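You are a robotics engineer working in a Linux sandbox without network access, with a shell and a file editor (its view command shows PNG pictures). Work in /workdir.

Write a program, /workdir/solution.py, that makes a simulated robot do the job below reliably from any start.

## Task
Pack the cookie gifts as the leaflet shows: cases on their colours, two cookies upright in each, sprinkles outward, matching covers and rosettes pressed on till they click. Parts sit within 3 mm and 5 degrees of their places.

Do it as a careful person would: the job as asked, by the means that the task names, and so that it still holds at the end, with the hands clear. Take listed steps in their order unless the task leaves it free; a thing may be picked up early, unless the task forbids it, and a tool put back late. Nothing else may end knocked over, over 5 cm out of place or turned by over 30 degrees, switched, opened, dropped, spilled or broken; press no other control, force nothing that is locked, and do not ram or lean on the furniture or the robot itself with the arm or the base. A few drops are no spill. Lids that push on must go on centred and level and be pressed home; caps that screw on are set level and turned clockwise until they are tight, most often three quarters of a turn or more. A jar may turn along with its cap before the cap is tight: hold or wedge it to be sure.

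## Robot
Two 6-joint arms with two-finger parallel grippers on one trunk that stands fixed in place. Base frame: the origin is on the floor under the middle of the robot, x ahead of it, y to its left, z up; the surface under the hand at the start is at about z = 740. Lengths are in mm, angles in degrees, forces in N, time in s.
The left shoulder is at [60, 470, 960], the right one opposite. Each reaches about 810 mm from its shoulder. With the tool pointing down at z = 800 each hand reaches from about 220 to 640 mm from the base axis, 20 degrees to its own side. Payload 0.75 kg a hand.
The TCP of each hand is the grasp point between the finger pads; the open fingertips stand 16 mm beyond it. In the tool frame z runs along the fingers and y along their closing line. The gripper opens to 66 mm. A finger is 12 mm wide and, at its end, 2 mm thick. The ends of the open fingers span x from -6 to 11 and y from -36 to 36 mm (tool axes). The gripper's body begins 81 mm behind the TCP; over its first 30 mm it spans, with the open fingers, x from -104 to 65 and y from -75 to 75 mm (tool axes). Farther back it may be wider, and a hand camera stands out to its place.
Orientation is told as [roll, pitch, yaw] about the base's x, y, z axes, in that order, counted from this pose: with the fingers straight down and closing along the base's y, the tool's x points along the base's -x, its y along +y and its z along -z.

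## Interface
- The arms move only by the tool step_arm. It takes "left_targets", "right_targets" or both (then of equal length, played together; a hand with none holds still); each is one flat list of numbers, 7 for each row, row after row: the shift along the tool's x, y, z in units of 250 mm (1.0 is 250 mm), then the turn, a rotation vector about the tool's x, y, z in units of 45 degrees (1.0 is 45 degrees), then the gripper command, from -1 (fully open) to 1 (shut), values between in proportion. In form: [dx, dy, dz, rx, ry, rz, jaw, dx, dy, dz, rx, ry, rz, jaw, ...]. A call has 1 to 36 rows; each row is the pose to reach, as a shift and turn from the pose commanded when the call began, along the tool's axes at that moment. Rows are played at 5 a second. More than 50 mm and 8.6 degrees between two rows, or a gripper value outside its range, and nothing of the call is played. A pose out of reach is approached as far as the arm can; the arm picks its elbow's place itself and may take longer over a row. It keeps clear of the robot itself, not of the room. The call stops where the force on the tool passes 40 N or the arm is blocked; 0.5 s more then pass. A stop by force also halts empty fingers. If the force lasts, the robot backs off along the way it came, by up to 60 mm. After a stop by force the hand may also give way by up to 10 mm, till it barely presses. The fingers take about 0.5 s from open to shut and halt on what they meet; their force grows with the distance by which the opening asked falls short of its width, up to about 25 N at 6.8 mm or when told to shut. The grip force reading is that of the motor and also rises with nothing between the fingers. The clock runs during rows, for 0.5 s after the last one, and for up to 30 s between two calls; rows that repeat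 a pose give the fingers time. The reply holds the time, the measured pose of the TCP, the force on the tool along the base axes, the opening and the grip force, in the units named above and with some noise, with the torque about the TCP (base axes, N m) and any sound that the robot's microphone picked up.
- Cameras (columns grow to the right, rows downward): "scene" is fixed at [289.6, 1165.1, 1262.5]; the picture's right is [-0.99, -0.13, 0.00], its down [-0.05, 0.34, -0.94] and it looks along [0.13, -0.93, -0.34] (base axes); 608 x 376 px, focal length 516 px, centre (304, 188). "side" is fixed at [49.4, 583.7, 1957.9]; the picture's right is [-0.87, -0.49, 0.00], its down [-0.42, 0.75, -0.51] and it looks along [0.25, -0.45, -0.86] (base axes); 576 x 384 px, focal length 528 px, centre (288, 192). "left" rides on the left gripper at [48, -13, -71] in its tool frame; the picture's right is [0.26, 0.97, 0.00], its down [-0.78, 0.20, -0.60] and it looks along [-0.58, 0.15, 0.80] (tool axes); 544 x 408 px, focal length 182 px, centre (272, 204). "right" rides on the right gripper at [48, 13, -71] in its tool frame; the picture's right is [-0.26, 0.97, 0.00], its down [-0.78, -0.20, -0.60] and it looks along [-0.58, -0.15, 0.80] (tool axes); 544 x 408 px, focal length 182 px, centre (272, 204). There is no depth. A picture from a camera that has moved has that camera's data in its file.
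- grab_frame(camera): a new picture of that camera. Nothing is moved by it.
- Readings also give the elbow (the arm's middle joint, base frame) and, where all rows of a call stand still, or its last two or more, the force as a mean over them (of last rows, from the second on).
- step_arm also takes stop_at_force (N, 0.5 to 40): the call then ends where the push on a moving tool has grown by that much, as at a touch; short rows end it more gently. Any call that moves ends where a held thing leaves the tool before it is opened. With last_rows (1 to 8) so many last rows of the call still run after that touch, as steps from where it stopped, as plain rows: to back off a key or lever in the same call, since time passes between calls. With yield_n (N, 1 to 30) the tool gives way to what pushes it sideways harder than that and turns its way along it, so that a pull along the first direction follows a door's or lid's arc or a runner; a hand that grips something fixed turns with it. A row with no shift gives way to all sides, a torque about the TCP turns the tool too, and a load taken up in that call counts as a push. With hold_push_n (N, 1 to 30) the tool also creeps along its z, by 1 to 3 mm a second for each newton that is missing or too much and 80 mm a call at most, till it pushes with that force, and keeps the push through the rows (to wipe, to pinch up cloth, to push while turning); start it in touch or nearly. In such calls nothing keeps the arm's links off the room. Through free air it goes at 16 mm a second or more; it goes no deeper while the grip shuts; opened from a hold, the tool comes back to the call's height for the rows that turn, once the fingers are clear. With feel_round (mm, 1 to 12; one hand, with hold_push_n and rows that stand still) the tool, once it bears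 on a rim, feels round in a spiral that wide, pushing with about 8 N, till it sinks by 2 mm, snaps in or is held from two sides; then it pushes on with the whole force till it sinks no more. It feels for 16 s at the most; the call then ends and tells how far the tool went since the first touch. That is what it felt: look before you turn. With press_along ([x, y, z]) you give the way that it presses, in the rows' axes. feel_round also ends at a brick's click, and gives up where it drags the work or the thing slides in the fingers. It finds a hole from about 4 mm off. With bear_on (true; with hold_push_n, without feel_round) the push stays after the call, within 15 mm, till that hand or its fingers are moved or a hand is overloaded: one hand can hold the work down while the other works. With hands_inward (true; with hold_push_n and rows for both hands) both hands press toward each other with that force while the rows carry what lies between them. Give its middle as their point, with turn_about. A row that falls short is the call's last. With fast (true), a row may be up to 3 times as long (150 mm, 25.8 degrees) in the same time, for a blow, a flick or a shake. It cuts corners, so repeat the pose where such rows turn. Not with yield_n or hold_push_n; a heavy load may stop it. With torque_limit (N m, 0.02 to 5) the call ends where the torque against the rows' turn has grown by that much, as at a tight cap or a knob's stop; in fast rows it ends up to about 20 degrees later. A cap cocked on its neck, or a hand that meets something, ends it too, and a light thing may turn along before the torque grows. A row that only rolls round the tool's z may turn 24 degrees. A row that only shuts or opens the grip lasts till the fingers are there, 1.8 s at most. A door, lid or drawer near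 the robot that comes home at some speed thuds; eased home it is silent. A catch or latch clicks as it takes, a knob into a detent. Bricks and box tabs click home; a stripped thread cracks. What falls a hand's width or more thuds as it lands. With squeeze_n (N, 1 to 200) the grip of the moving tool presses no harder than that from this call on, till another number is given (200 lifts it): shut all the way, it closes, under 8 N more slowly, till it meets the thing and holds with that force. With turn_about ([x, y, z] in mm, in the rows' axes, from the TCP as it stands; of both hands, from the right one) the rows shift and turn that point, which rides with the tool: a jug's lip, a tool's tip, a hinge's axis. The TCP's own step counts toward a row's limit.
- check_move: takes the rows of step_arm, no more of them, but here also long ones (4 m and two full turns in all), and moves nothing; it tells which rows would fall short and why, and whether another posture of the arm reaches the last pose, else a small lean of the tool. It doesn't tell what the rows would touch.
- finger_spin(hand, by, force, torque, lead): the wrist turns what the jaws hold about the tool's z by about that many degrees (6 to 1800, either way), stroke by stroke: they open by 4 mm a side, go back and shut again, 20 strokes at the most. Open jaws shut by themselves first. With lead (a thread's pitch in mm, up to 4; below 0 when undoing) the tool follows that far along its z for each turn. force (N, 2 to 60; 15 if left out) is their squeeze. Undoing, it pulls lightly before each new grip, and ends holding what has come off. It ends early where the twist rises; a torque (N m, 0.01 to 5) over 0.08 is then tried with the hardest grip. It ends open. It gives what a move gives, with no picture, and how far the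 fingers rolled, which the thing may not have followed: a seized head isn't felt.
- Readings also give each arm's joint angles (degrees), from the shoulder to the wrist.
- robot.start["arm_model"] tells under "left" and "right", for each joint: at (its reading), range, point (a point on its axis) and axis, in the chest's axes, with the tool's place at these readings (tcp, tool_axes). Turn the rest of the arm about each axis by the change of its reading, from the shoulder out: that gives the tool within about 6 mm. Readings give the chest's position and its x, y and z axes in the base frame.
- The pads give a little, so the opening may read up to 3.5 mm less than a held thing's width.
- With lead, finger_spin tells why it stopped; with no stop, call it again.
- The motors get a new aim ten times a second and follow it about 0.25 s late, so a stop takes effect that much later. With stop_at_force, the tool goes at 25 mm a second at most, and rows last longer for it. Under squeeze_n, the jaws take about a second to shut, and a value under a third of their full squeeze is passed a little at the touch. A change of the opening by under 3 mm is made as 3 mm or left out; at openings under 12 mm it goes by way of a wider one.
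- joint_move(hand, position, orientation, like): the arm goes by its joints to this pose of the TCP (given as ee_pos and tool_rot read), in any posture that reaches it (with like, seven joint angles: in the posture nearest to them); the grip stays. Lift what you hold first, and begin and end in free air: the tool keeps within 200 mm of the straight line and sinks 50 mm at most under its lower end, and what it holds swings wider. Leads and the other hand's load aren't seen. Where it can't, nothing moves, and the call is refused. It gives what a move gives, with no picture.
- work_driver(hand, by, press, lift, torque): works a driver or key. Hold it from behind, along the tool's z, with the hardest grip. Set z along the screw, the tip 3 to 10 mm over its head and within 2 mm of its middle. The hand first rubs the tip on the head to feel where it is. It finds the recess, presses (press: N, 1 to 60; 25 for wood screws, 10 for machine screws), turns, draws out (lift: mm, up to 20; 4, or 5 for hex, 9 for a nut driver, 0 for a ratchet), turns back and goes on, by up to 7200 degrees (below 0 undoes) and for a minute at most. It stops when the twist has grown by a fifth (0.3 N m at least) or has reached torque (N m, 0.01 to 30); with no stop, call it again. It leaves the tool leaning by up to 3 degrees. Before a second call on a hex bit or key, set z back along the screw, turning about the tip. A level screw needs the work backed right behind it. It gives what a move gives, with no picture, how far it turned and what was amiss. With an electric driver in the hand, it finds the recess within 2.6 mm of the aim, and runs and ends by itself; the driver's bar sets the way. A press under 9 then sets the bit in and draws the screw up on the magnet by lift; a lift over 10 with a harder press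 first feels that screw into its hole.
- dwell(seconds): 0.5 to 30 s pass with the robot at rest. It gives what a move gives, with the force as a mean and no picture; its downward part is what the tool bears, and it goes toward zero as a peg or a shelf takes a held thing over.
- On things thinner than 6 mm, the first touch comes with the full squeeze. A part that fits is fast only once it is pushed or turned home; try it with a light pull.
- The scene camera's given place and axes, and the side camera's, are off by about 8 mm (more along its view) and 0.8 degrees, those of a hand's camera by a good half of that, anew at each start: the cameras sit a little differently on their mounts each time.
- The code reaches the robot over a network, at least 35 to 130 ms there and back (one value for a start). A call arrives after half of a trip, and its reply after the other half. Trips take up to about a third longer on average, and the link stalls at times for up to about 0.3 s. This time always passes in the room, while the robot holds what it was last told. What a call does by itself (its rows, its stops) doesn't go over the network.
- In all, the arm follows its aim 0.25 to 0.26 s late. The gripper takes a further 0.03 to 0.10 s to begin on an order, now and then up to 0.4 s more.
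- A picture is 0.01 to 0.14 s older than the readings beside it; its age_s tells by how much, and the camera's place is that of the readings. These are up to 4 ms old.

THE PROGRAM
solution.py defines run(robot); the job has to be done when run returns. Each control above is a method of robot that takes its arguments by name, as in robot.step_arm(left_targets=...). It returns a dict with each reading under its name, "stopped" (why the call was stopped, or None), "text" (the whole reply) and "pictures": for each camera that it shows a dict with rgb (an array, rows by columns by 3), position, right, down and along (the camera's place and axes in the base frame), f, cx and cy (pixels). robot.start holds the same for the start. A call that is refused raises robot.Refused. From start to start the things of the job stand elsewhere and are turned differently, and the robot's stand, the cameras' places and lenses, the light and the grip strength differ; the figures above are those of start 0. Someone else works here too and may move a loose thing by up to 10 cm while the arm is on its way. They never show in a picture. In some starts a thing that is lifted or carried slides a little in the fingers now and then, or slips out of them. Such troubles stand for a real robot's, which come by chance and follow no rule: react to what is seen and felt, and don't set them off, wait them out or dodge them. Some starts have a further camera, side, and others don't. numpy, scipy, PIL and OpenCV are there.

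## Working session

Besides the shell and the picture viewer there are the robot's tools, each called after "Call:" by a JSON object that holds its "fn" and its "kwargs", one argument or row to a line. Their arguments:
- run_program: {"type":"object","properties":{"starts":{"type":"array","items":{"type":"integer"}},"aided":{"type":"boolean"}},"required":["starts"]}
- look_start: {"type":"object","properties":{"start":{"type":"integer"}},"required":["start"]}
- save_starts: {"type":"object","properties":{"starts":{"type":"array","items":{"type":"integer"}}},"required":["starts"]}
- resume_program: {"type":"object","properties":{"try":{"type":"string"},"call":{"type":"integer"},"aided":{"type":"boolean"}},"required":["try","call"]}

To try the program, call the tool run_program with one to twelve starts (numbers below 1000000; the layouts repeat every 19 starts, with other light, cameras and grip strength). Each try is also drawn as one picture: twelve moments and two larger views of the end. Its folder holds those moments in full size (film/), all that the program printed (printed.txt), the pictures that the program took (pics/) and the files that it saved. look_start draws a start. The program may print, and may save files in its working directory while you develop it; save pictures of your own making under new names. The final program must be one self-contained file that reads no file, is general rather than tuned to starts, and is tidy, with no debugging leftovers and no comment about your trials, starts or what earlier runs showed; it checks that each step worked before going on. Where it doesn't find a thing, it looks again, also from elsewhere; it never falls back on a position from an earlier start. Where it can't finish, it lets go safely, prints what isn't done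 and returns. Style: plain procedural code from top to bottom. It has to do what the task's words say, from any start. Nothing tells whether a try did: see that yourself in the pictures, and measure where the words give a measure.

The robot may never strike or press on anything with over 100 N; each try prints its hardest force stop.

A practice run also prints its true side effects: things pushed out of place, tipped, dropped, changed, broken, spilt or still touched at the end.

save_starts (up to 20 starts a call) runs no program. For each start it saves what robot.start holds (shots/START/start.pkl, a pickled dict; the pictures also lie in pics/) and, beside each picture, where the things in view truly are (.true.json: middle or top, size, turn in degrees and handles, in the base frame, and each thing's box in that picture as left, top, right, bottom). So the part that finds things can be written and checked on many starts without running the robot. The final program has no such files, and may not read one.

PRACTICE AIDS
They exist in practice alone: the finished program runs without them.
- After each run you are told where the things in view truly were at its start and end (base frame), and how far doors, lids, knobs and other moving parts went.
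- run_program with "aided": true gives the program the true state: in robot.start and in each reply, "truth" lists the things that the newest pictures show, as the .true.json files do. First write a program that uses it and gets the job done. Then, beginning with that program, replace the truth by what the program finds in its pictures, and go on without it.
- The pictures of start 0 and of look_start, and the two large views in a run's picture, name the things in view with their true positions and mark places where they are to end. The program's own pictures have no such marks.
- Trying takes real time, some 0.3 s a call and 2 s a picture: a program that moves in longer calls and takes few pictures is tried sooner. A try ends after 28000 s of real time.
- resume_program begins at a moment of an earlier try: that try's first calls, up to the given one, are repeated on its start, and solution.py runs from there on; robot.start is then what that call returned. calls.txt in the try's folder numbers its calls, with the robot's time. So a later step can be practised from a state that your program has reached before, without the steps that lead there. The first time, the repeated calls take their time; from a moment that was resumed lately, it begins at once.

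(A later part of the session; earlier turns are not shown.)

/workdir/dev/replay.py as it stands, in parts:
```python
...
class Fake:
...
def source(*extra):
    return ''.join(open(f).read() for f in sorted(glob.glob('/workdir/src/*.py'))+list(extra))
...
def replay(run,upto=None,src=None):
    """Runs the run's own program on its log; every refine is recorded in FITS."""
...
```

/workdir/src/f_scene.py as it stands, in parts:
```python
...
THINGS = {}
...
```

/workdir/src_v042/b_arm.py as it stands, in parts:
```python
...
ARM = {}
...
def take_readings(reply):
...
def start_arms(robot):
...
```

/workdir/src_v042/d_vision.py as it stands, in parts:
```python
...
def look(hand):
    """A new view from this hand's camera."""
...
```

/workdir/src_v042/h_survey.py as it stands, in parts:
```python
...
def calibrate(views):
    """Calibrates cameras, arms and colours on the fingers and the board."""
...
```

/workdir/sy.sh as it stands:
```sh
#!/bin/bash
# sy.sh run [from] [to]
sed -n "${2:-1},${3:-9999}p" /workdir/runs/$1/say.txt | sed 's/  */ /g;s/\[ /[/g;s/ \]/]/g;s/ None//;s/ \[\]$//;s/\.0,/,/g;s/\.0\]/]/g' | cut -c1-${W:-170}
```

Call:
{"fn": "run_program", "kwargs": {
  "starts": [100,101,102,103,104,105,106,107,108,109]
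}}

```text
start 100: the program ran to its end; ended at 1070 s after 718 calls; force stops 0; side effects: none; picture: runs/042_start100/film.png
truly, at the start (base frame, mm): gift display stand middle [485.0, -20.0, 758.0], turned -90.0 degrees; pink cookie case middle [582.0, -57.0, 760.0], turned -13.0 degrees; gift cookie middle [459.0, 210.0, 780.0], turned -90.0 degrees; gift cookie middle [459.0, -250.0, 780.0], turned -90.0 degrees; red cookie case middle [349.0, 219.0, 760.0], turned 129.0 degrees; gift cookie middle [495.0, 210.0, 780.0], turned -90.0 degrees; gift cookie middle [495.0, -250.0, 780.0], turned -90.0 degrees; teal cookie case middle [387.0, -47.0, 760.0], turned 38.0 degrees; gift cookie middle [531.0, 210.0, 780.0], turned -90.0 degrees; gift cookie middle [531.0, -250.0, 780.0], turned -90.0 degrees; pink striped cover middle [473.0, -476.0, 770.0], turned 179.0 degrees; gold rosette middle [631.0, 325.0, 755.0], turned 133.0 degrees; red striped cover middle [667.0, -284.0, 770.0], turned -80.0 degrees; gold rosette middle [484.0, 310.0, 755.0], turned -113.0 degrees; teal striped cover middle [306.0, -362.0, 774.0], turned 97.0 degrees; gold rosette middle [645.0, 262.0, 752.0], turned -161.0 degrees
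truly, at the end (base frame, mm): gift display stand middle [481.0, -18.0, 758.0], turned -86.0 degrees; pink cookie case middle [474.0, 75.0, 772.0], turned 94.0 degrees; gift cookie middle [460.0, 73.0, 791.0], turned -86.0 degrees; gift cookie middle [475.0, -109.0, 791.0], turned -86.0 degrees; red cookie case middle [481.0, -18.0, 772.0], turned 94.0 degrees; gift cookie middle [467.0, -20.0, 791.0], turned -86.0 degrees; gift cookie middle [494.0, -19.0, 791.0], turned 94.0 degrees; teal cookie case middle [488.0, -110.0, 772.0], turned 94.0 degrees; gift cookie middle [487.0, 75.0, 791.0], turned 94.0 degrees; gift cookie middle [502.0, -110.0, 791.0], turned 93.0 degrees; pink striped cover middle [474.0, 75.0, 803.0], turned 94.0 degrees; gold rosette middle [488.0, -110.0, 832.0], turned 47.0 degrees; red striped cover middle [481.0, -18.0, 803.0], turned -86.0 degrees; gold rosette middle [474.0, 75.0, 832.0], turned -131.0 degrees; teal striped cover middle [488.0, -110.0, 803.0], turned 93.0 degrees; gold rosette middle [481.0, -18.0, 832.0], turned 140.0 degrees
Trouble: the fingers missed the red cover.
Trouble: the fingers missed the red cover.
Trouble: stopped in row 5 (right hand): the held thing left the tool; the commanded pose is now the measured one.
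Trouble: the rosette 3 sits askew in the fingers.
The pink gift is packed.
The red gift is packed.
The teal gift is packed.

start 101: the program ran to its end; ended at 882 s after 574 calls; force stops 0; side effects: none; picture: runs/042_start101/film.png
truly, at the start (base frame, mm): gift display stand middle [491.0, -22.0, 758.0], turned -89.0 degrees; pink cookie case middle [351.0, -278.0, 760.0], turned 77.0 degrees; gift cookie middle [460.0, 208.0, 780.0], turned -89.0 degrees; gift cookie middle [470.0, -252.0, 780.0], turned -89.0 degrees; red cookie case middle [333.0, 218.0, 760.0], turned 43.0 degrees; gift cookie middle [496.0, 208.0, 780.0], turned -89.0 degrees; gift cookie middle [506.0, -252.0, 780.0], turned -89.0 degrees; teal cookie case middle [594.0, 76.0, 760.0], turned 69.0 degrees; gift cookie middle [532.0, 209.0, 780.0], turned -89.0 degrees; gift cookie middle [542.0, -251.0, 780.0], turned -89.0 degrees; pink striped cover middle [379.0, -374.0, 774.0], turned -82.0 degrees; gold rosette middle [352.0, 318.0, 755.0], turned 29.0 degrees; red striped cover middle [627.0, -295.0, 774.0], turned 154.0 degrees; gold rosette middle [609.0, 249.0, 755.0], turned -157.0 degrees; teal striped cover middle [349.0, -479.0, 770.0], turned 174.0 degrees; gold rosette middle [626.0, 337.0, 755.0], turned -45.0 degrees
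truly, at the end (base frame, mm): gift display stand middle [488.0, -20.0, 758.0], turned -86.0 degrees; pink cookie case middle [481.0, 71.0, 772.0], turned 94.0 degrees; gift cookie middle [468.0, 70.0, 791.0], turned -86.0 degrees; gift cookie middle [482.0, -114.0, 791.0], turned -87.0 degrees; red cookie case middle [488.0, -21.0, 772.0], turned 94.0 degrees; gift cookie middle [474.0, -22.0, 791.0], turned -86.0 degrees; gift cookie middle [502.0, -20.0, 791.0], turned 94.0 degrees; teal cookie case middle [495.0, -112.0, 772.0], turned 94.0 degrees; gift cookie middle [494.0, 72.0, 791.0], turned 94.0 degrees; gift cookie middle [508.0, -110.0, 791.0], turned 94.0 degrees; pink striped cover middle [481.0, 71.0, 803.0], turned -86.0 degrees; gold rosette middle [481.0, 71.0, 832.0], turned 4.0 degrees; red striped cover middle [488.0, -21.0, 803.0], turned -86.0 degrees; gold rosette middle [488.0, -21.0, 832.0], turned -176.0 degrees; teal striped cover middle [495.0, -112.0, 803.0], turned -86.0 degrees; gold rosette middle [495.0, -112.0, 832.0], turned -87.0 degrees
Trouble: the red case has moved.
The pink gift is packed.
The red gift is packed.
The teal gift is packed.

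start 102: the program ran to its end; ended at 991 s after 639 calls; force stops 0; side effects: none; picture: runs/042_start102/film.png
truly, at the start (base frame, mm): gift display stand middle [484.0, 85.0, 758.0], turned -91.0 degrees; pink cookie case middle [323.0, -157.0, 760.0], turned -103.0 degrees; gift cookie middle [462.0, 315.0, 780.0], turned -91.0 degrees; gift cookie middle [454.0, -145.0, 780.0], turned -91.0 degrees; red cookie case middle [318.0, 248.0, 760.0], turned 63.0 degrees; gift cookie middle [498.0, 315.0, 780.0], turned -91.0 degrees; gift cookie middle [490.0, -145.0, 780.0], turned -91.0 degrees; teal cookie case middle [349.0, 97.0, 760.0], turned 60.0 degrees; gift cookie middle [534.0, 314.0, 780.0], turned -91.0 degrees; gift cookie middle [526.0, -146.0, 780.0], turned -91.0 degrees; pink striped cover middle [469.0, -342.0, 774.0], turned -92.0 degrees; gold rosette middle [373.0, 451.0, 755.0], turned 46.0 degrees; red striped cover middle [618.0, -265.0, 774.0], turned -102.0 degrees; gold rosette middle [385.0, 345.0, 755.0], turned -153.0 degrees; teal striped cover middle [328.0, -313.0, 774.0], turned 94.0 degrees; gold rosette middle [582.0, 430.0, 755.0], turned -55.0 degrees
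truly, at the end (base frame, mm): gift display stand middle [482.0, 77.0, 758.0], turned -93.0 degrees; pink cookie case middle [487.0, 169.0, 772.0], turned -93.0 degrees; gift cookie middle [473.0, 168.0, 791.0], turned -93.0 degrees; gift cookie middle [464.0, -18.0, 791.0], turned -92.0 degrees; red cookie case middle [483.0, 78.0, 772.0], turned 87.0 degrees; gift cookie middle [497.0, 77.0, 791.0], turned 87.0 degrees; gift cookie middle [470.0, 79.0, 791.0], turned -93.0 degrees; teal cookie case middle [477.0, -16.0, 772.0], turned 86.0 degrees; gift cookie middle [499.0, 169.0, 791.0], turned 87.0 degrees; gift cookie middle [490.0, -17.0, 791.0], turned 88.0 degrees; pink striped cover middle [487.0, 169.0, 803.0], turned -93.0 degrees; gold rosette middle [483.0, 78.0, 832.0], turned -3.0 degrees; red striped cover middle [483.0, 78.0, 803.0], turned -93.0 degrees; gold rosette middle [487.0, 169.0, 832.0], turned 179.0 degrees; teal striped cover middle [477.0, -16.0, 803.0], turned 87.0 degrees; gold rosette middle [477.0, -16.0, 832.0], turned -92.0 degrees
Trouble: the pink case has moved.
The pink gift is packed.
The red gift is packed.
The teal gift is packed.

start 103: the program ran to its end; ended at 785 s after 524 calls; force stops 0; side effects: none; picture: runs/042_start103/film.png
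truly, at the start (base frame, mm): gift display stand middle [483.0, -22.0, 758.0], turned -91.0 degrees; pink cookie case middle [318.0, -219.0, 760.0], turned -134.0 degrees; gift cookie middle [460.0, 208.0, 780.0], turned -91.0 degrees; gift cookie middle [455.0, -252.0, 780.0], turned -91.0 degrees; red cookie case middle [345.0, 141.0, 760.0], turned 96.0 degrees; gift cookie middle [496.0, 208.0, 780.0], turned -91.0 degrees; gift cookie middle [491.0, -252.0, 780.0], turned -91.0 degrees; teal cookie case middle [389.0, -31.0, 760.0], turned 178.0 degrees; gift cookie middle [532.0, 208.0, 780.0], turned -91.0 degrees; gift cookie middle [527.0, -252.0, 780.0], turned -91.0 degrees; pink striped cover middle [462.0, -448.0, 774.0], turned 104.0 degrees; gold rosette middle [327.0, 312.0, 755.0], turned 22.0 degrees; red striped cover middle [598.0, -325.0, 774.0], turned -75.0 degrees; gold rosette middle [549.0, 299.0, 755.0], turned -161.0 degrees; teal striped cover middle [595.0, -421.0, 774.0], turned 73.0 degrees; gold rosette middle [619.0, 266.0, 755.0], turned 121.0 degrees
truly, at the end (base frame, mm): gift display stand middle [482.0, -22.0, 758.0], turned -88.0 degrees; pink cookie case middle [478.0, 69.0, 772.0], turned 92.0 degrees; gift cookie middle [464.0, 69.0, 791.0], turned -88.0 degrees; gift cookie middle [473.0, -115.0, 791.0], turned -88.0 degrees; red cookie case middle [483.0, -23.0, 772.0], turned 92.0 degrees; gift cookie middle [469.0, -24.0, 791.0], turned -87.0 degrees; gift cookie middle [497.0, -21.0, 791.0], turned 93.0 degrees; teal cookie case middle [487.0, -114.0, 772.0], turned 92.0 degrees; gift cookie middle [492.0, 69.0, 791.0], turned 93.0 degrees; gift cookie middle [500.0, -112.0, 791.0], turned 92.0 degrees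; pink striped cover middle [478.0, 69.0, 803.0], turned 93.0 degrees; gold rosette middle [478.0, 69.0, 832.0], turned 3.0 degrees; red striped cover middle [483.0, -23.0, 803.0], turned -88.0 degrees; gold rosette middle [487.0, -114.0, 832.0], turned 136.0 degrees; teal striped cover middle [487.0, -114.0, 803.0], turned 92.0 degrees; gold rosette middle [483.0, -23.0, 832.0], turned 92.0 degrees
Trouble: the red case has moved.
The pink gift is packed.
The red gift is packed.
The teal gift is packed.

start 104: the program ran to its end; ended at 929 s after 637 calls; force stops 0; side effects: none; picture: runs/042_start104/film.png
truly, at the start (base frame, mm): gift display stand middle [450.0, -97.0, 758.0], turned 93.0 degrees; pink cookie case middle [335.0, -237.0, 760.0], turned -126.0 degrees; gift cookie middle [409.0, 160.0, 780.0], turned -90.0 degrees; gift cookie middle [409.0, -300.0, 780.0], turned -90.0 degrees; red cookie case middle [278.0, 64.0, 760.0], turned -178.0 degrees; gift cookie middle [445.0, 160.0, 780.0], turned -90.0 degrees; gift cookie middle [445.0, -300.0, 780.0], turned -90.0 degrees; teal cookie case middle [295.0, -50.0, 760.0], turned 113.0 degrees; gift cookie middle [481.0, 160.0, 780.0], turned -90.0 degrees; gift cookie middle [481.0, -300.0, 780.0], turned -90.0 degrees; pink striped cover middle [414.0, -481.0, 774.0], turned 92.0 degrees; gold rosette middle [552.0, 197.0, 755.0], turned 97.0 degrees; red striped cover middle [606.0, -324.0, 771.0], turned 109.0 degrees; gold rosette middle [406.0, 251.0, 755.0], turned -176.0 degrees; teal striped cover middle [494.0, -475.0, 774.0], turned 10.0 degrees; gold rosette middle [277.0, 297.0, 755.0], turned 66.0 degrees
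truly, at the end (base frame, mm): gift display stand middle [447.0, -91.0, 758.0], turned 95.0 degrees; pink cookie case middle [454.0, -181.0, 772.0], turned -85.0 degrees; gift cookie middle [425.0, -1.0, 791.0], turned -85.0 degrees; gift cookie middle [440.0, -184.0, 791.0], turned -85.0 degrees; red cookie case middle [448.0, -91.0, 772.0], turned 95.0 degrees; gift cookie middle [434.0, -93.0, 791.0], turned -85.0 degrees; gift cookie middle [462.0, -90.0, 791.0], turned 95.0 degrees; teal cookie case middle [438.0, 1.0, 772.0], turned 95.0 degrees; gift cookie middle [451.0, 1.0, 791.0], turned 96.0 degrees; gift cookie middle [467.0, -183.0, 791.0], turned 95.0 degrees; pink striped cover middle [454.0, -181.0, 803.0], turned 95.0 degrees; gold rosette middle [454.0, -181.0, 832.0], turned 47.0 degrees; red striped cover middle [448.0, -91.0, 803.0], turned 94.0 degrees; gold rosette middle [448.0, -91.0, 832.0], turned 139.0 degrees; teal striped cover middle [438.0, 1.0, 803.0], turned 95.0 degrees; gold rosette middle [438.0, 1.0, 832.0], turned 50.0 degrees
The pink gift is packed.
The red gift is packed.
The teal gift is packed.

start 105: the program ran to its end; ended at 572 s after 364 calls; force stops 0; side effects: none; picture: runs/042_start105/film.png
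truly, at the start (base frame, mm): gift display stand middle [426.0, 62.0, 758.0], turned 176.0 degrees; pink cookie case middle [338.0, -142.0, 760.0], turned -80.0 degrees; gift cookie middle [461.0, 222.0, 780.0], turned -90.0 degrees; gift cookie middle [461.0, -238.0, 780.0], turned -90.0 degrees; red cookie case middle [602.0, -35.0, 760.0], turned 8.0 degrees; gift cookie middle [497.0, 222.0, 780.0], turned -90.0 degrees; gift cookie middle [497.0, -238.0, 780.0], turned -90.0 degrees; teal cookie case middle [345.0, 214.0, 760.0], turned -7.0 degrees; gift cookie middle [533.0, 222.0, 780.0], turned -90.0 degrees; gift cookie middle [533.0, -238.0, 780.0], turned -90.0 degrees; pink striped cover middle [532.0, -379.0, 774.0], turned -11.0 degrees; gold rosette middle [348.0, 282.0, 755.0], turned 102.0 degrees; red striped cover middle [655.0, -318.0, 772.0], turned -168.0 degrees; gold rosette middle [483.0, 299.0, 755.0], turned 88.0 degrees; teal striped cover middle [357.0, -335.0, 774.0], turned -141.0 degrees; gold rosette middle [365.0, 340.0, 755.0], turned 127.0 degrees
truly, at the end (base frame, mm): gift display stand middle [420.0, 59.0, 758.0], turned 167.0 degrees; pink cookie case middle [510.0, 38.0, 772.0], turned -13.0 degrees; gift cookie middle [461.0, 222.0, 780.0], turned -90.0 degrees; gift cookie middle [506.0, 25.0, 791.0], turned -13.0 degrees; red cookie case middle [420.0, 59.0, 772.0], turned 169.0 degrees; gift cookie middle [497.0, 222.0, 780.0], turned -90.0 degrees; gift cookie middle [416.0, 46.0, 791.0], turned -11.0 degrees; teal cookie case middle [329.0, 79.0, 772.0], turned -13.0 degrees; gift cookie middle [533.0, 222.0, 780.0], turned -90.0 degrees; gift cookie middle [328.0, 66.0, 791.0], turned -13.0 degrees; pink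 striped cover middle [532.0, -379.0, 774.0], turned -11.0 degrees; gold rosette middle [348.0, 282.0, 755.0], turned 102.0 degrees; red striped cover middle [655.0, -318.0, 772.0], turned -168.0 degrees; gold rosette middle [483.0, 299.0, 755.0], turned 88.0 degrees; teal striped cover middle [357.0, -335.0, 774.0], turned -141.0 degrees; gold rosette middle [365.0, 340.0, 755.0], turned 127.0 degrees
The rack 2 is not to be found.
Trouble: there is no cookie for the pink gift.
Trouble: there is no cookie for the pink gift.
Trouble: there is no cookie for the pink gift.
Trouble: there is no cookie for the pink gift.
Trouble: there is no cookie for the pink gift.
Trouble: there is no cookie for the pink gift.
Trouble: there is no cookie for the pink gift.
Trouble: there is no cookie for the teal gift.
Trouble: there is no cookie for the teal gift.
Trouble: there is no cookie for the teal gift.
Trouble: there is no cookie for the teal gift.
Trouble: there is no cookie for the teal gift.
Trouble: there is no cookie for the teal gift.
Trouble: there is no cookie for the teal gift.
Trouble: there is no cookie for the red gift.
Trouble: there is no cookie for the red gift.
Trouble: there is no cookie for the red gift.
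Trouble: there is no cookie for the red gift.
Trouble: there is no cookie for the red gift.
Trouble: there is no cookie for the red gift.
Trouble: there is no cookie for the red gift.
Trouble: there is no cookie for the pink gift.
Trouble: there is no cookie for the pink gift.
Trouble: there is no cookie for the pink gift.
Trouble: there is no cookie for the pink gift.
Trouble: there is no cookie for the pink gift.
Trouble: there is no cookie for the pink gift.
Trouble: there is no cookie for the pink gift.
Trouble: there is no cookie for the teal gift.
Trouble: there is no cookie for the teal gift.
Trouble: there is no cookie for the teal gift.
Trouble: there is no cookie for the teal gift.
Trouble: there is no cookie for the teal gift.
Trouble: there is no cookie for the teal gift.
Trouble: there is no cookie for the teal gift.
Trouble: there is no cookie for the red gift.
Trouble: there is no cookie for the red gift.
Trouble: there is no cookie for the red gift.
Trouble: there is no cookie for the red gift.
Trouble: there is no cookie for the red gift.
Trouble: there is no cookie for the red gift.
Trouble: there is no cookie for the red gift.
Not done: the pink gift lacks its cookie, cover, rosette.
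Not done: the red gift lacks its cookie, cover, rosette.
Not done: the teal gift lacks its cookie, cover, rosette.

start 106: the program ran to its end; ended at 786 s after 527 calls; force stops 0; side effects: none; picture: runs/042_start106/film.png
truly, at the start (base frame, mm): gift display stand middle [407.0, 99.0, 758.0], turned 170.0 degrees; pink cookie case middle [283.0, -143.0, 760.0], turned -127.0 degrees; gift cookie middle [409.0, 360.0, 780.0], turned -90.0 degrees; gift cookie middle [409.0, -100.0, 780.0], turned -90.0 degrees; red cookie case middle [465.0, 236.0, 760.0], turned -96.0 degrees; gift cookie middle [445.0, 360.0, 780.0], turned -90.0 degrees; gift cookie middle [445.0, -100.0, 780.0], turned -90.0 degrees; teal cookie case middle [557.0, 227.0, 760.0], turned 131.0 degrees; gift cookie middle [481.0, 360.0, 780.0], turned -90.0 degrees; gift cookie middle [481.0, -100.0, 780.0], turned -90.0 degrees; pink striped cover middle [452.0, -279.0, 774.0], turned -9.0 degrees; gold rosette middle [373.0, 503.0, 755.0], turned -70.0 degrees; red striped cover middle [562.0, -260.0, 774.0], turned 25.0 degrees; gold rosette middle [416.0, 435.0, 755.0], turned 2.0 degrees; teal striped cover middle [273.0, -267.0, 774.0], turned -76.0 degrees; gold rosette middle [597.0, 379.0, 752.0], turned 161.0 degrees
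truly, at the end (base frame, mm): gift display stand middle [399.0, 96.0, 758.0], turned 161.0 degrees; pink cookie case middle [488.0, 66.0, 772.0], turned -19.0 degrees; gift cookie middle [306.0, 113.0, 791.0], turned -19.0 degrees; gift cookie middle [484.0, 53.0, 791.0], turned -19.0 degrees; red cookie case middle [400.0, 96.0, 772.0], turned -17.0 degrees; gift cookie middle [403.0, 110.0, 791.0], turned 163.0 degrees; gift cookie middle [395.0, 84.0, 791.0], turned -17.0 degrees; teal cookie case middle [312.0, 125.0, 772.0], turned 161.0 degrees; gift cookie middle [316.0, 139.0, 791.0], turned 161.0 degrees; gift cookie middle [492.0, 79.0, 791.0], turned 161.0 degrees; pink striped cover middle [488.0, 66.0, 803.0], turned 161.0 degrees; gold rosette middle [488.0, 66.0, 832.0], turned -66.0 degrees; red striped cover middle [400.0, 96.0, 803.0], turned 163.0 degrees; gold rosette middle [312.0, 125.0, 832.0], turned 25.0 degrees; teal striped cover middle [312.0, 125.0, 803.0], turned -20.0 degrees; gold rosette middle [400.0, 96.0, 832.0], turned -153.0 degrees
The pink gift is packed.
The red gift is packed.
The teal gift is packed.

start 107: the program ran to its end; ended at 833 s after 552 calls; force stops 0; side effects: none; picture: runs/042_start107/film.png
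truly, at the start (base frame, mm): gift display stand middle [435.0, 30.0, 758.0], turned -90.0 degrees; pink cookie case middle [264.0, -103.0, 760.0], turned 174.0 degrees; gift cookie middle [409.0, 260.0, 780.0], turned -90.0 degrees; gift cookie middle [409.0, -200.0, 780.0], turned -90.0 degrees; red cookie case middle [337.0, 223.0, 760.0], turned -103.0 degrees; gift cookie middle [445.0, 260.0, 780.0], turned -90.0 degrees; gift cookie middle [445.0, -200.0, 780.0], turned -90.0 degrees; teal cookie case middle [268.0, 53.0, 760.0], turned -32.0 degrees; gift cookie middle [481.0, 260.0, 780.0], turned -90.0 degrees; gift cookie middle [481.0, -200.0, 780.0], turned -90.0 degrees; pink striped cover middle [560.0, -146.0, 774.0], turned -118.0 degrees; gold rosette middle [497.0, 342.0, 755.0], turned -114.0 degrees; red striped cover middle [316.0, -290.0, 774.0], turned -152.0 degrees; gold rosette middle [268.0, 283.0, 755.0], turned -23.0 degrees; teal striped cover middle [602.0, -313.0, 772.0], turned 122.0 degrees; gold rosette middle [576.0, 334.0, 755.0], turned 180.0 degrees
truly, at the end (base frame, mm): gift display stand middle [435.0, 28.0, 758.0], turned -92.0 degrees; pink cookie case middle [437.0, 120.0, 772.0], turned 88.0 degrees; gift cookie middle [423.0, 121.0, 791.0], turned -92.0 degrees; gift cookie middle [418.0, -65.0, 791.0], turned -93.0 degrees; red cookie case middle [436.0, 29.0, 772.0], turned -92.0 degrees; gift cookie middle [449.0, 28.0, 791.0], turned 87.0 degrees; gift cookie middle [421.0, 29.0, 791.0], turned -93.0 degrees; teal cookie case middle [431.0, -65.0, 772.0], turned -92.0 degrees; gift cookie middle [450.0, 118.0, 791.0], turned 88.0 degrees; gift cookie middle [444.0, -65.0, 791.0], turned 88.0 degrees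; pink striped cover middle [437.0, 120.0, 803.0], turned -92.0 degrees; gold rosette middle [436.0, 29.0, 832.0], turned 178.0 degrees; red striped cover middle [436.0, 29.0, 803.0], turned -92.0 degrees; gold rosette middle [437.0, 120.0, 832.0], turned -47.0 degrees; teal striped cover middle [431.0, -65.0, 803.0], turned 88.0 degrees; gold rosette middle [431.0, -65.0, 832.0], turned 135.0 degrees
The pink gift is packed.
The red gift is packed.
The teal gift is packed.

start 108: the program ran to its end; ended at 589 s after 351 calls; force stops 0; side effects: none; picture: runs/042_start108/film.png
truly, at the start (base frame, mm): gift display stand middle [487.0, -15.0, 758.0], turned -90.0 degrees; pink cookie case middle [339.0, -246.0, 760.0], turned -64.0 degrees; gift cookie middle [462.0, 215.0, 780.0], turned -90.0 degrees; gift cookie middle [461.0, -245.0, 780.0], turned -90.0 degrees; red cookie case middle [610.0, 136.0, 760.0], turned 129.0 degrees; gift cookie middle [498.0, 215.0, 780.0], turned -90.0 degrees; gift cookie middle [497.0, -245.0, 780.0], turned -90.0 degrees; teal cookie case middle [319.0, 7.0, 760.0], turned -14.0 degrees; gift cookie middle [534.0, 215.0, 780.0], turned -90.0 degrees; gift cookie middle [533.0, -245.0, 780.0], turned -90.0 degrees; pink striped cover middle [666.0, -292.0, 770.0], turned -177.0 degrees; gold rosette middle [522.0, 299.0, 755.0], turned -81.0 degrees; red striped cover middle [645.0, -379.0, 773.0], turned 141.0 degrees; gold rosette middle [336.0, 348.0, 755.0], turned -96.0 degrees; teal striped cover middle [373.0, -431.0, 774.0], turned 85.0 degrees; gold rosette middle [459.0, 312.0, 755.0], turned -10.0 degrees
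truly, at the end (base frame, mm): gift display stand middle [483.0, -14.0, 758.0], turned -87.0 degrees; pink cookie case middle [478.0, 77.0, 772.0], turned -87.0 degrees; gift cookie middle [462.0, 215.0, 780.0], turned -90.0 degrees; gift cookie middle [474.0, -108.0, 790.0], turned -88.0 degrees; red cookie case middle [482.0, -15.0, 772.0], turned 93.0 degrees; gift cookie middle [498.0, 215.0, 780.0], turned -90.0 degrees; gift cookie middle [469.0, -15.0, 791.0], turned -87.0 degrees; teal cookie case middle [488.0, -106.0, 772.0], turned 92.0 degrees; gift cookie middle [534.0, 215.0, 780.0], turned -90.0 degrees; gift cookie middle [464.0, 73.0, 791.0], turned -87.0 degrees; pink striped cover middle [666.0, -292.0, 770.0], turned -177.0 degrees; gold rosette middle [522.0, 299.0, 755.0], turned -81.0 degrees; red striped cover middle [645.0, -379.0, 773.0], turned 141.0 degrees; gold rosette middle [336.0, 348.0, 755.0], turned -96.0 degrees; teal striped cover middle [373.0, -431.0, 774.0], turned 85.0 degrees; gold rosette middle [459.0, 312.0, 755.0], turned -10.0 degrees
The rack 2 is not to be found.
Trouble: there is no cookie for the pink gift.
Trouble: there is no cookie for the pink gift.
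Trouble: there is no cookie for the pink gift.
Trouble: there is no cookie for the pink gift.
Trouble: there is no cookie for the pink gift.
Trouble: there is no cookie for the pink gift.
Trouble: there is no cookie for the pink gift.
Trouble: there is no cookie for the teal gift.
Trouble: there is no cookie for the teal gift.
Trouble: there is no cookie for the teal gift.
Trouble: there is no cookie for the teal gift.
Trouble: there is no cookie for the teal gift.
Trouble: there is no cookie for the teal gift.
Trouble: there is no cookie for the teal gift.
Trouble: there is no cookie for the red gift.
Trouble: there is no cookie for the red gift.
Trouble: there is no cookie for the red gift.
Trouble: there is no cookie for the red gift.
Trouble: there is no cookie for the red gift.
Trouble: there is no cookie for the red gift.
Trouble: there is no cookie for the red gift.
Trouble: there is no cookie for the pink gift.
Trouble: there is no cookie for the pink gift.
Trouble: there is no cookie for the pink gift.
Trouble: there is no cookie for the pink gift.
Trouble: there is no cookie for the pink gift.
Trouble: there is no cookie for the pink gift.
Trouble: there is no cookie for the pink gift.
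Trouble: there is no cookie for the teal gift.
Trouble: there is no cookie for the teal gift.
Trouble: there is no cookie for the teal gift.
Trouble: there is no cookie for the teal gift.
Trouble: there is no cookie for the teal gift.
Trouble: there is no cookie for the teal gift.
Trouble: there is no cookie for the teal gift.
Trouble: there is no cookie for the red gift.
Trouble: there is no cookie for the red gift.
Trouble: there is no cookie for the red gift.
Trouble: there is no cookie for the red gift.
Trouble: there is no cookie for the red gift.
Trouble: there is no cookie for the red gift.
Trouble: there is no cookie for the red gift.
Not done: the pink gift lacks its cookie, cover, rosette.
Not done: the red gift lacks its cookie, cover, rosette.
Not done: the teal gift lacks its cookie, cover, rosette.

start 109: the program ran to its end; ended at 1140 s after 687 calls; force stops 0; side effects: cg cookie broken; cg cookie broken; picture: runs/042_start109/film.png
truly, at the start (base frame, mm): gift display stand middle [478.0, 67.0, 758.0], turned -89.0 degrees; pink cookie case middle [376.0, -66.0, 760.0], turned -15.0 degrees; gift cookie middle [448.0, 296.0, 780.0], turned -89.0 degrees; gift cookie middle [455.0, -164.0, 780.0], turned -89.0 degrees; red cookie case middle [336.0, 67.0, 760.0], turned 105.0 degrees; gift cookie middle [484.0, 297.0, 780.0], turned -89.0 degrees; gift cookie middle [491.0, -163.0, 780.0], turned -89.0 degrees; teal cookie case middle [317.0, 273.0, 760.0], turned -123.0 degrees; gift cookie middle [520.0, 297.0, 780.0], turned -89.0 degrees; gift cookie middle [527.0, -162.0, 780.0], turned -89.0 degrees; pink striped cover middle [613.0, -200.0, 774.0], turned -145.0 degrees; gold rosette middle [479.0, 380.0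, 755.0], turned -117.0 degrees; red striped cover middle [350.0, -319.0, 774.0], turned -100.0 degrees; gold rosette middle [598.0, 366.0, 755.0], turned 113.0 degrees; teal striped cover middle [371.0, -221.0, 774.0], turned -24.0 degrees; gold rosette middle [336.0, 413.0, 755.0], turned -145.0 degrees
truly, at the end (base frame, mm): gift display stand middle [465.0, 61.0, 758.0], turned -99.0 degrees; pink cookie case middle [479.0, 152.0, 772.0], turned -98.0 degrees; gift cookie middle [466.0, 155.0, 791.0], turned -98.0 degrees; gift cookie middle [-8404.0, 2200.0, -60000.0], turned -88.0 degrees; red cookie case middle [464.0, 62.0, 772.0], turned 81.0 degrees; gift cookie middle [449.0, 64.0, 791.0], turned -99.0 degrees; gift cookie middle [-8404.0, 5200.0, -60000.0], turned -88.0 degrees; teal cookie case middle [451.0, -30.0, 772.0], turned -99.0 degrees; gift cookie middle [491.0, 153.0, 791.0], turned 82.0 degrees; gift cookie middle [438.0, -29.0, 803.0], turned -99.0 degrees; pink striped cover middle [479.0, 152.0, 803.0], turned -97.0 degrees; gold rosette middle [479.0, 380.0, 755.0], turned -117.0 degrees; red striped cover middle [350.0, -319.0, 774.0], turned -100.0 degrees; gold rosette middle [598.0, 366.0, 755.0], turned 113.0 degrees; teal striped cover middle [371.0, -221.0, 774.0], turned -24.0 degrees; gold rosette middle [479.0, 152.0, 832.0], turned 169.0 degrees
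Trouble: the red case has moved.
Trouble: the red case has moved.
Trouble: stopped in row 9 (right hand): the held thing left the tool; the commanded pose is now the measured one.
Trouble: the cookie 3 is not to be found.
Trouble: stopped in row 9 (right hand): the held thing left the tool; the commanded pose is now the measured one.
Trouble: the cookie 2 is not to be found.
Trouble: the cookie 1 is no longer in the fingers.
Trouble: there is no cookie for the teal gift.
Trouble: there is no cookie for the teal gift.
Trouble: there is no cookie for the teal gift.
Trouble: there is no cookie for the teal gift.
Trouble: there is no cookie for the teal gift.
Trouble: there is no cookie for the teal gift.
Trouble: there is no cookie for the teal gift.
Trouble: there is no cookie for the red gift.
Trouble: there is no cookie for the red gift.
Trouble: there is no cookie for the red gift.
Trouble: there is no cookie for the red gift.
Trouble: there is no cookie for the red gift.
Trouble: there is no cookie for the red gift.
Trouble: there is no cookie for the red gift.
Trouble: there is no cookie for the teal gift.
Trouble: there is no cookie for the teal gift.
Trouble: there is no cookie for the teal gift.
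Trouble: there is no cookie for the teal gift.
Trouble: there is no cookie for the teal gift.
Trouble: there is no cookie for the teal gift.
Trouble: there is no cookie for the teal gift.
Trouble: there is no cookie for the red gift.
Trouble: there is no cookie for the red gift.
Trouble: there is no cookie for the red gift.
Trouble: there is no cookie for the red gift.
Trouble: there is no cookie for the red gift.
Trouble: there is no cookie for the red gift.
Trouble: there is no cookie for the red gift.
The pink gift is packed.
Not done: the red gift lacks its cookie, cover, rosette.
Not done: the teal gift lacks its cookie, cover, rosette.
```

```bash
cd /workdir; for r in 105 108; do W=130 ./sy.sh 042_start$r | head -22; done; grep -h 'fit rack' runs/042_*/say.txt | awk -F'share' '$1 ~ /^\[(3|4)[0-9]\]/ {print $2}' | tr '\n' ';'; cat tmp/sv.py
```

```text
[30] mount 201 [-1.5 3.3 -10.4 -0.1 -0.2 -0.7]
[30] mount 201 [2.7 -1.7 -0.6 0.1 -0. 0.3]
[30] fit stand [426.3 63.2 749.6 0. 0. 176.] share 0.85 col 1.00 n 2624 
[30] fit rack 1 [498.6 -236.1 749.3 0. 0. -89.8] share 0.81 col 0.85 n 1016 
[30] fit rack 2 [403.7 164.3 748.7 0. 0. 48.3] share 0.11 col 0.68 n 870 BAD
[58] fit rack 2 [405.9 163.2 750.6 0. 0. 52.3] share 0.11 col 0.68 n 1703 BAD
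[86] fit rack 2 [422.4 289.5 748.2 0. 0. -13.] share 0.11 col 0.71 n 2513 BAD
[96] fit rack 2 [412.3 290.8 749.1 0. 0. -19.3] share 0.08 col 0.73 n 589 BAD
[96] fit pink case [339. -140.6 748.5 0. 0. -79.4] share 0.86 col 0.85 n 2775 
[96] fit teal case [344.8 214.9 749.6 0. 0. -7.] share 0.90 col 0.74 n 2556 
[96] fit red case [602.4 -32.8 750.4 0. 0. 8.2] share 0.82 col 0.76 n 3439 
[96] fit teal cover [359.3 -332.9 750.1 0. 0. 39.5] share 0.74 col 0.96 n 1467 
[96] fit pink cover [534.5 -376.3 749.2 0. 0. -10.6] share 0.71 col 0.93 n 1821 
[96] fit red cover [654.1 -314.7 746.8 0.3 8.4 12.2] share 0.79 col 0.80 n 1630 
[96] fit rosette 1 [363.1 340.6 748.8 0. 0. -6.5] share 0.66 col 0.86 n 872 
[96] fit rosette 2 [346.6 283.9 747.4 0. 0. 13.6] share 0.65 col 0.83 n 961 
[96] fit rosette 3 [481.3 300.8 748.9 0. 0. -1.9] share 0.62 col 0.81 n 1092 
[96] ===== 0 case pink
[96] ROUTE 20 ['pink case']
[96] FETCH pink case right cost 5 lean 0 [343.74 -226.77] -79
[100] fit pink case [-0.7 0.8 0.3 0. 0. 0.1] share 0.92 col 0.83 n 204 
[102] fit pink case [-0.4 -0. 0.1 0. 0. -0.1] share 0.99 col 0.83 n 191 
[30] mount 200 [-3.5 -1.2 0.7 0.1 -0.1 -0.1]
[30] mount 205 [0.5 1.1 0.7 0.1 -0.2 -0.5]
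[30] fit stand [492.7 -14.6 749.5 -0. -0. -90.2] share 0.90 col 1.00 n 2422 
[30] fit rack 1 [502. -244.5 749.4 0. 0. 89.9] share 0.75 col 0.89 n 1144 
[30] fit rack 2 [415.7 181.4 745.4 0. 0. -1.9] share 0.09 col 0.77 n 885 BAD
[40] fit rack 2 [409.6 175.8 748.8 0. 0. -0.1] share 0.07 col 0.66 n 608 BAD
[67] fit rack 2 [411.7 169.8 746.6 0. 0. 2.6] share 0.05 col 0.80 n 1680 BAD
[77] fit rack 2 [409.3 176.3 749.2 0. 0. -0.7] share 0.07 col 0.78 n 592 BAD
[104] fit rack 2 [414.5 178.4 741.4 0. 0. -3.7] share 0.08 col 0.79 n 2576 BAD
[114] fit rack 2 [403.3 170.9 747.7 0. 0. 2.1] share 0.04 col 0.74 n 586 BAD
[114] fit pink case [344.1 -246.1 748.7 0. 0. -64.1] share 0.92 col 0.81 n 2535 
[114] fit teal case [323.8 6.3 749.4 0. 0. -13.5] share 0.92 col 0.79 n 2684 
[114] fit red case [615. 136.1 749.6 0. 0. -51.4] share 0.79 col 0.70 n 3734 
[114] fit teal cover [378.3 -431.1 748.4 0. 0. 85.] share 0.82 col 0.97 n 938 
[114] fit red cover [645.5 -378.6 749.1 -3.3 9.5 -39.2] share 0.87 col 0.84 n 1658 
[114] fit pink cover [668.5 -291.7 747.2 -0. 6.8 2.7] share 0.66 col 0.91 n 1501 
[114] fit rosette 1 [526.7 298.6 747.5 0. 0. 9.6] share 0.65 col 0.88 n 1360 
[114] fit rosette 2 [464. 311.5 747.7 0. 0. -6.9] share 0.64 col 0.84 n 1102 
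[114] fit rosette 3 [340.8 346.6 747. 0. 0. -5.8] share 0.61 col 0.78 n 943 
[114] ===== 0 case pink
[114] ROUTE 11 ['teal case']
[114] FETCH teal case left cost 5 lean 0 [348.69 225.07] -14
 0.74 col 0.91 n 991 ; 0.74 col 0.90 n 1051 ; 0.72 col 0.84 n 1167 ; 0.61 col 0.53 n 1028 ; 0.74 col 0.94 n 978 ; 0.73 col 0.92 n 995 ; 0.77 col 0.90 n 1052 ; 0.76 col 0.91 n 1147 ; 0.74 col 0.93 n 896 ; 0.64 col 0.94 n 849 ; 0.81 col 0.85 n 1016 ; 0.11 col 0.68 n 870 BAD; 0.69 col 0.96 n 1307 ; 0.71 col 0.91 n 840 ; 0.72 col 0.94 n 819 ; 0.67 col 0.89 n 938 ; 0.75 col 0.89 n 1144 ; 0.09 col 0.77 n 885 BAD; 0.07 col 0.66 n 608 BAD; 0.73 col 0.94 n 1022 ; 0.71 col 0.89 n 1022 ;exec(open('/workdir/dev/replay.py').read())
for run in sys.argv[1:]:
    src=source()+'''
def run(robot):
    start_arms(robot); look_round()
'''
    TXT.clear(); replay('/workdir/runs/'+run,src=src)
    print(run,len(THINGS),F.n,' '.join('%s %s/%s'%(t.split()[1][:4],t.split('share ')[1][2:4],t.split('col ')[1][2:4]) for t in TXT if t.startswith('fit rack')),sum('BAD' in t for t in TXT),flush=True)
```

```bash
cd /workdir; cat dev/replay.py; ls runs/042_start105/pics | head -20; cat > tmp/rk1.py <<'EOF'
exec(open('/workdir/dev/replay.py').read())
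import glob
ims=[]
for r in ('105','108'):
    fs=sorted(glob.glob('/workdir/runs/042_start%s/pics/*left.png'%r))
    ims+=[cv2.imread(f) for f in fs[1:4]]
cv2.imwrite('tmp/a.png',np.vstack([np.hstack(ims[:3]),np.hstack(ims[3:])]))
EOF
python tmp/rk1.py
```

```text
import pickle, numpy as np, cv2, glob, sys, os, json
np.set_printoptions(precision=2,suppress=True,linewidth=200)
class End(BaseException): pass
_IDX={}
def loadpic(run,n,c,meta):
    if run not in _IDX: _IDX[run]=[(f,json.load(open(f))) for f in sorted(glob.glob(run+'/pics/*.json'),key=lambda f:int(os.path.basename(f).split('_')[0])) if 'true' not in f]
    f=[f for f,j in _IDX[run] if f.endswith(c+'.json') and np.allclose(j['position'],meta['position'],atol=.06) and abs(j.get('age_s',0)-meta.get('age_s',0))<6e-4]
    d=dict(meta); d['file']=f[0][:-5]+'.png'; d['rgb']=cv2.imread(d['file'])[...,::-1].copy(); return d
class Fake:
    class Refused(Exception): pass
    def __init__(s,run,hook=None):
        D=pickle.load(open(run+'/log.pkl','rb')); s.run=run; s.log=D['log']; s.n=0; s.hook=hook; s.snap=D['snap']; s.start=dict(D['start'])
        s.base=0
        if os.path.exists(run+'/calls.txt'): s.base=len(open(run+'/calls.txt').read().strip().split('\n'))-len(s.log)
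        s.start['pictures']={c:loadpic(run,s.base,c,p) for c,p in s.start['pictures'].items() if c in('left','right') and not s.base}
    def __getattr__(s,name):
        def f(**kw):
            if s.n>=len(s.log): raise End('log ended')
            n,k,r=s.log[s.n]
            if n!=name: raise End(f'call {s.n+1}: {name} instead of {n}')
            s.n+=1; r=dict(r)
            if 'refused' in r: raise s.Refused(r['refused'])
            r['pictures']={c:loadpic(s.run,s.n+s.base,c,p) for c,p in r['pictures'].items()}
            if s.hook: s.hook(s.n,name,kw,r)
            return r
        return f
def source(*extra):
    return ''.join(open(f).read() for f in sorted(glob.glob('/workdir/src/*.py'))+list(extra))
from PIL import Image
sys.path.insert(0,'/workdir/dev'); from mont import mont
def views_of(run):
    F=Fake(run); start_arms(F); V=[]
    while F.n<len(F.log):
        n,k,r=F.log[F.n]
        if n=='grab_frame': V.append(look(k['camera'])); V[-1]['n']=F.n
        else:
            F.n+=1
            if 'left_width' in r: take_readings(r)
    return F,V
def overlay(view,items,sc=2,mask=False,col=(0,0,255)):
    im=cv2.resize(np.clip(view['image'],0,255).astype(np.uint8),None,fx=sc,fy=sc,interpolation=cv2.INTER_CUBIC)
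    if mask: m=cv2.resize(finger_mask(view),None,fx=sc,fy=sc)>.5; im[m,1]=im[m,1]//2+60
    for form,seen,solids in items:
        for u in outline(view,form,seen,solids)[1]: cv2.circle(im,tuple(int(v) for v in np.round((u+.5)*sc*4-2)),4,col,-1,cv2.LINE_AA,2)
    return im
def truth_of(st):
    o={}
    for f in glob.glob(f'/workdir/shots/{st%19}/pics/*.true.json'):
        for t in json.load(open(f))['things']: o[(t['name'],tuple(t['centre']))]=t
    return list(o.values())
TXT=[]
def say(*a): TXT.append(' '.join(str(x) for x in a))
def snap(tag): pass
def replay(run,upto=None,src=None):
    """Runs the run's own program on its log; every refine is recorded in FITS."""
    global FITS,F
    s=src or open(run+'/solution.py').read().split('# ======== development wrapper')[0]; exec(s,globals()); FITS=[]; F=Fake(run); rf=refine; lk=look; ROBOT['truth']=None
    if upto: F.log=F.log[:upto]
    def refine2(views,thing,oth,*a,**k):
        f=rf(views,thing,oth,*a,**k); FITS.append(dict(n=views[-1].get('n'),views=views,thing=dict(thing),others=[dict(o) for o in oth],fit=f)); return f
    def look2(h): v=lk(h); v['n']=F.n; VIEWS[F.n]=v; return v
    globals().update(refine=refine2,look=look2,VIEWS={})
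    try: globals()['run'](F)
    except End as e: print('replay:',e)
    globals().update(refine=rf,look=lk)
def showfit(n,sc=1.4,crop=(0,0,544,300)):
    v=VIEWS[n]; it=[(f['thing']['shape'],inv(view_camera(v))@f['fit']['pose'],blockers(v,f['others'])) for f in FITS if f['n']==n]
    im=overlay(v,it,sc); c=[int(x*sc) for x in crop]; return im[c[1]:c[3],c[0]:c[2]]
def truth(*a): pass
000_left.json
000_left.png
000_right.json
000_right.png
000_scene.json
000_scene.png
000_side.json
000_side.png
007_left.json
007_left.png
010_left.json
010_left.png
012_left.json
012_left.png
015_left.json
015_left.png
017_left.json
017_left.png
020_left.json
020_left.png
```

View /workdir/tmp/a.png

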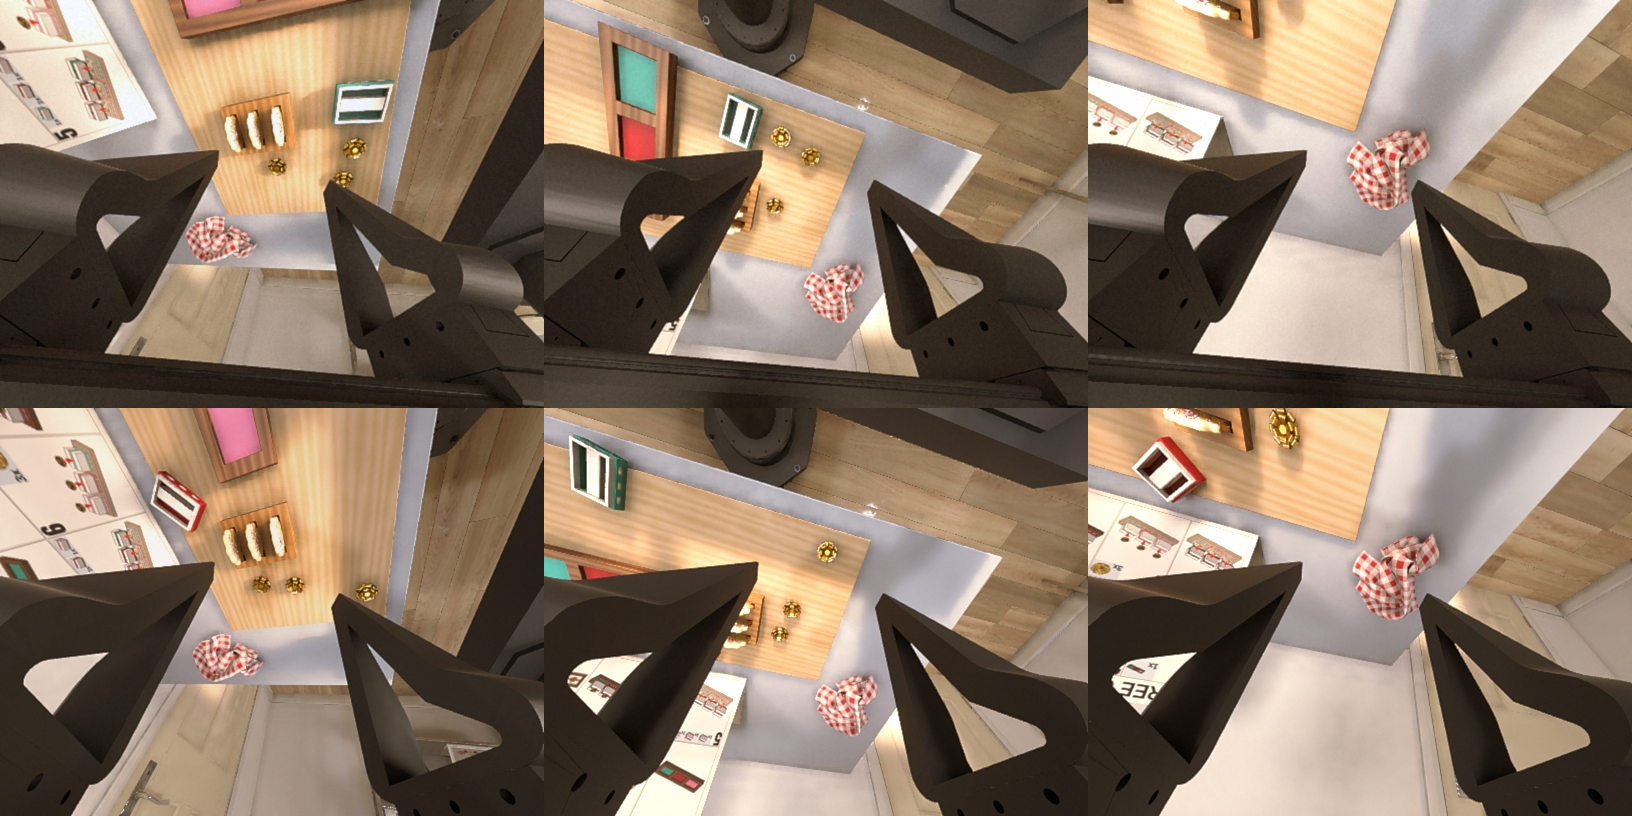

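```bash
cd /workdir; cat > dev/cache_sv.py <<'EOF'
# caches the calibrated first survey of runs
exec(open('/workdir/dev/replay.py').read()); exec(source())
os.makedirs('/workdir/tmp/sv',exist_ok=True)
for run in sys.argv[1:]:
    out='/workdir/tmp/sv/%s.pkl'%run
    if os.path.exists(out): continue
    try:
        F=Fake('/workdir/runs/'+run); start_arms(F); V=[]
        while len(V)<12:
            n,k,r=F.log[F.n]
            if n=='grab_frame': V.append(look(k['camera']))
            else:
                F.n+=1
                if 'left_width' in r: take_readings(r)
        THINGS.clear(); raw=[v['image'].astype(np.uint8) for v in V]; calibrate(V)
        pickle.dump(dict(ARM=ARM,board=THINGS['board']['pose'],views=[dict({k:x for k,x in v.items() if k not in('image','colours','mask')},png=cv2.imencode('.png',im)[1]) for v,im in zip(V,raw)]),open(out,'wb')); print(run,'ok',flush=True)
    except Exception as e: print(run,'ERR',repr(e)[:100],flush=True)
EOF
R=$(ls runs | grep -E '^(022|025|026|029|035|042)_'); echo $R | wc -w; A=$(echo "$R" | awk 'NR%2'); B=$(echo "$R" | awk 'NR%2==0'); export OMP_NUM_THREADS=1 OPENBLAS_NUM_THREADS=1; time (python dev/cache_sv.py $A > tmp/o1.txt & python dev/cache_sv.py $B > tmp/o2.txt; wait); cat tmp/o1.txt tmp/o2.txt | grep -c ok; grep ERR tmp/o1.txt tmp/o2.txt; du -sh tmp/sv; df -h /workdir | tail -1
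```

```text
54
54
221M	tmp/sv
/dev/vda        252G  9.5G   72G  12% /
real	0m36.268s
user	1m5.877s
sys	0m1.259s
```

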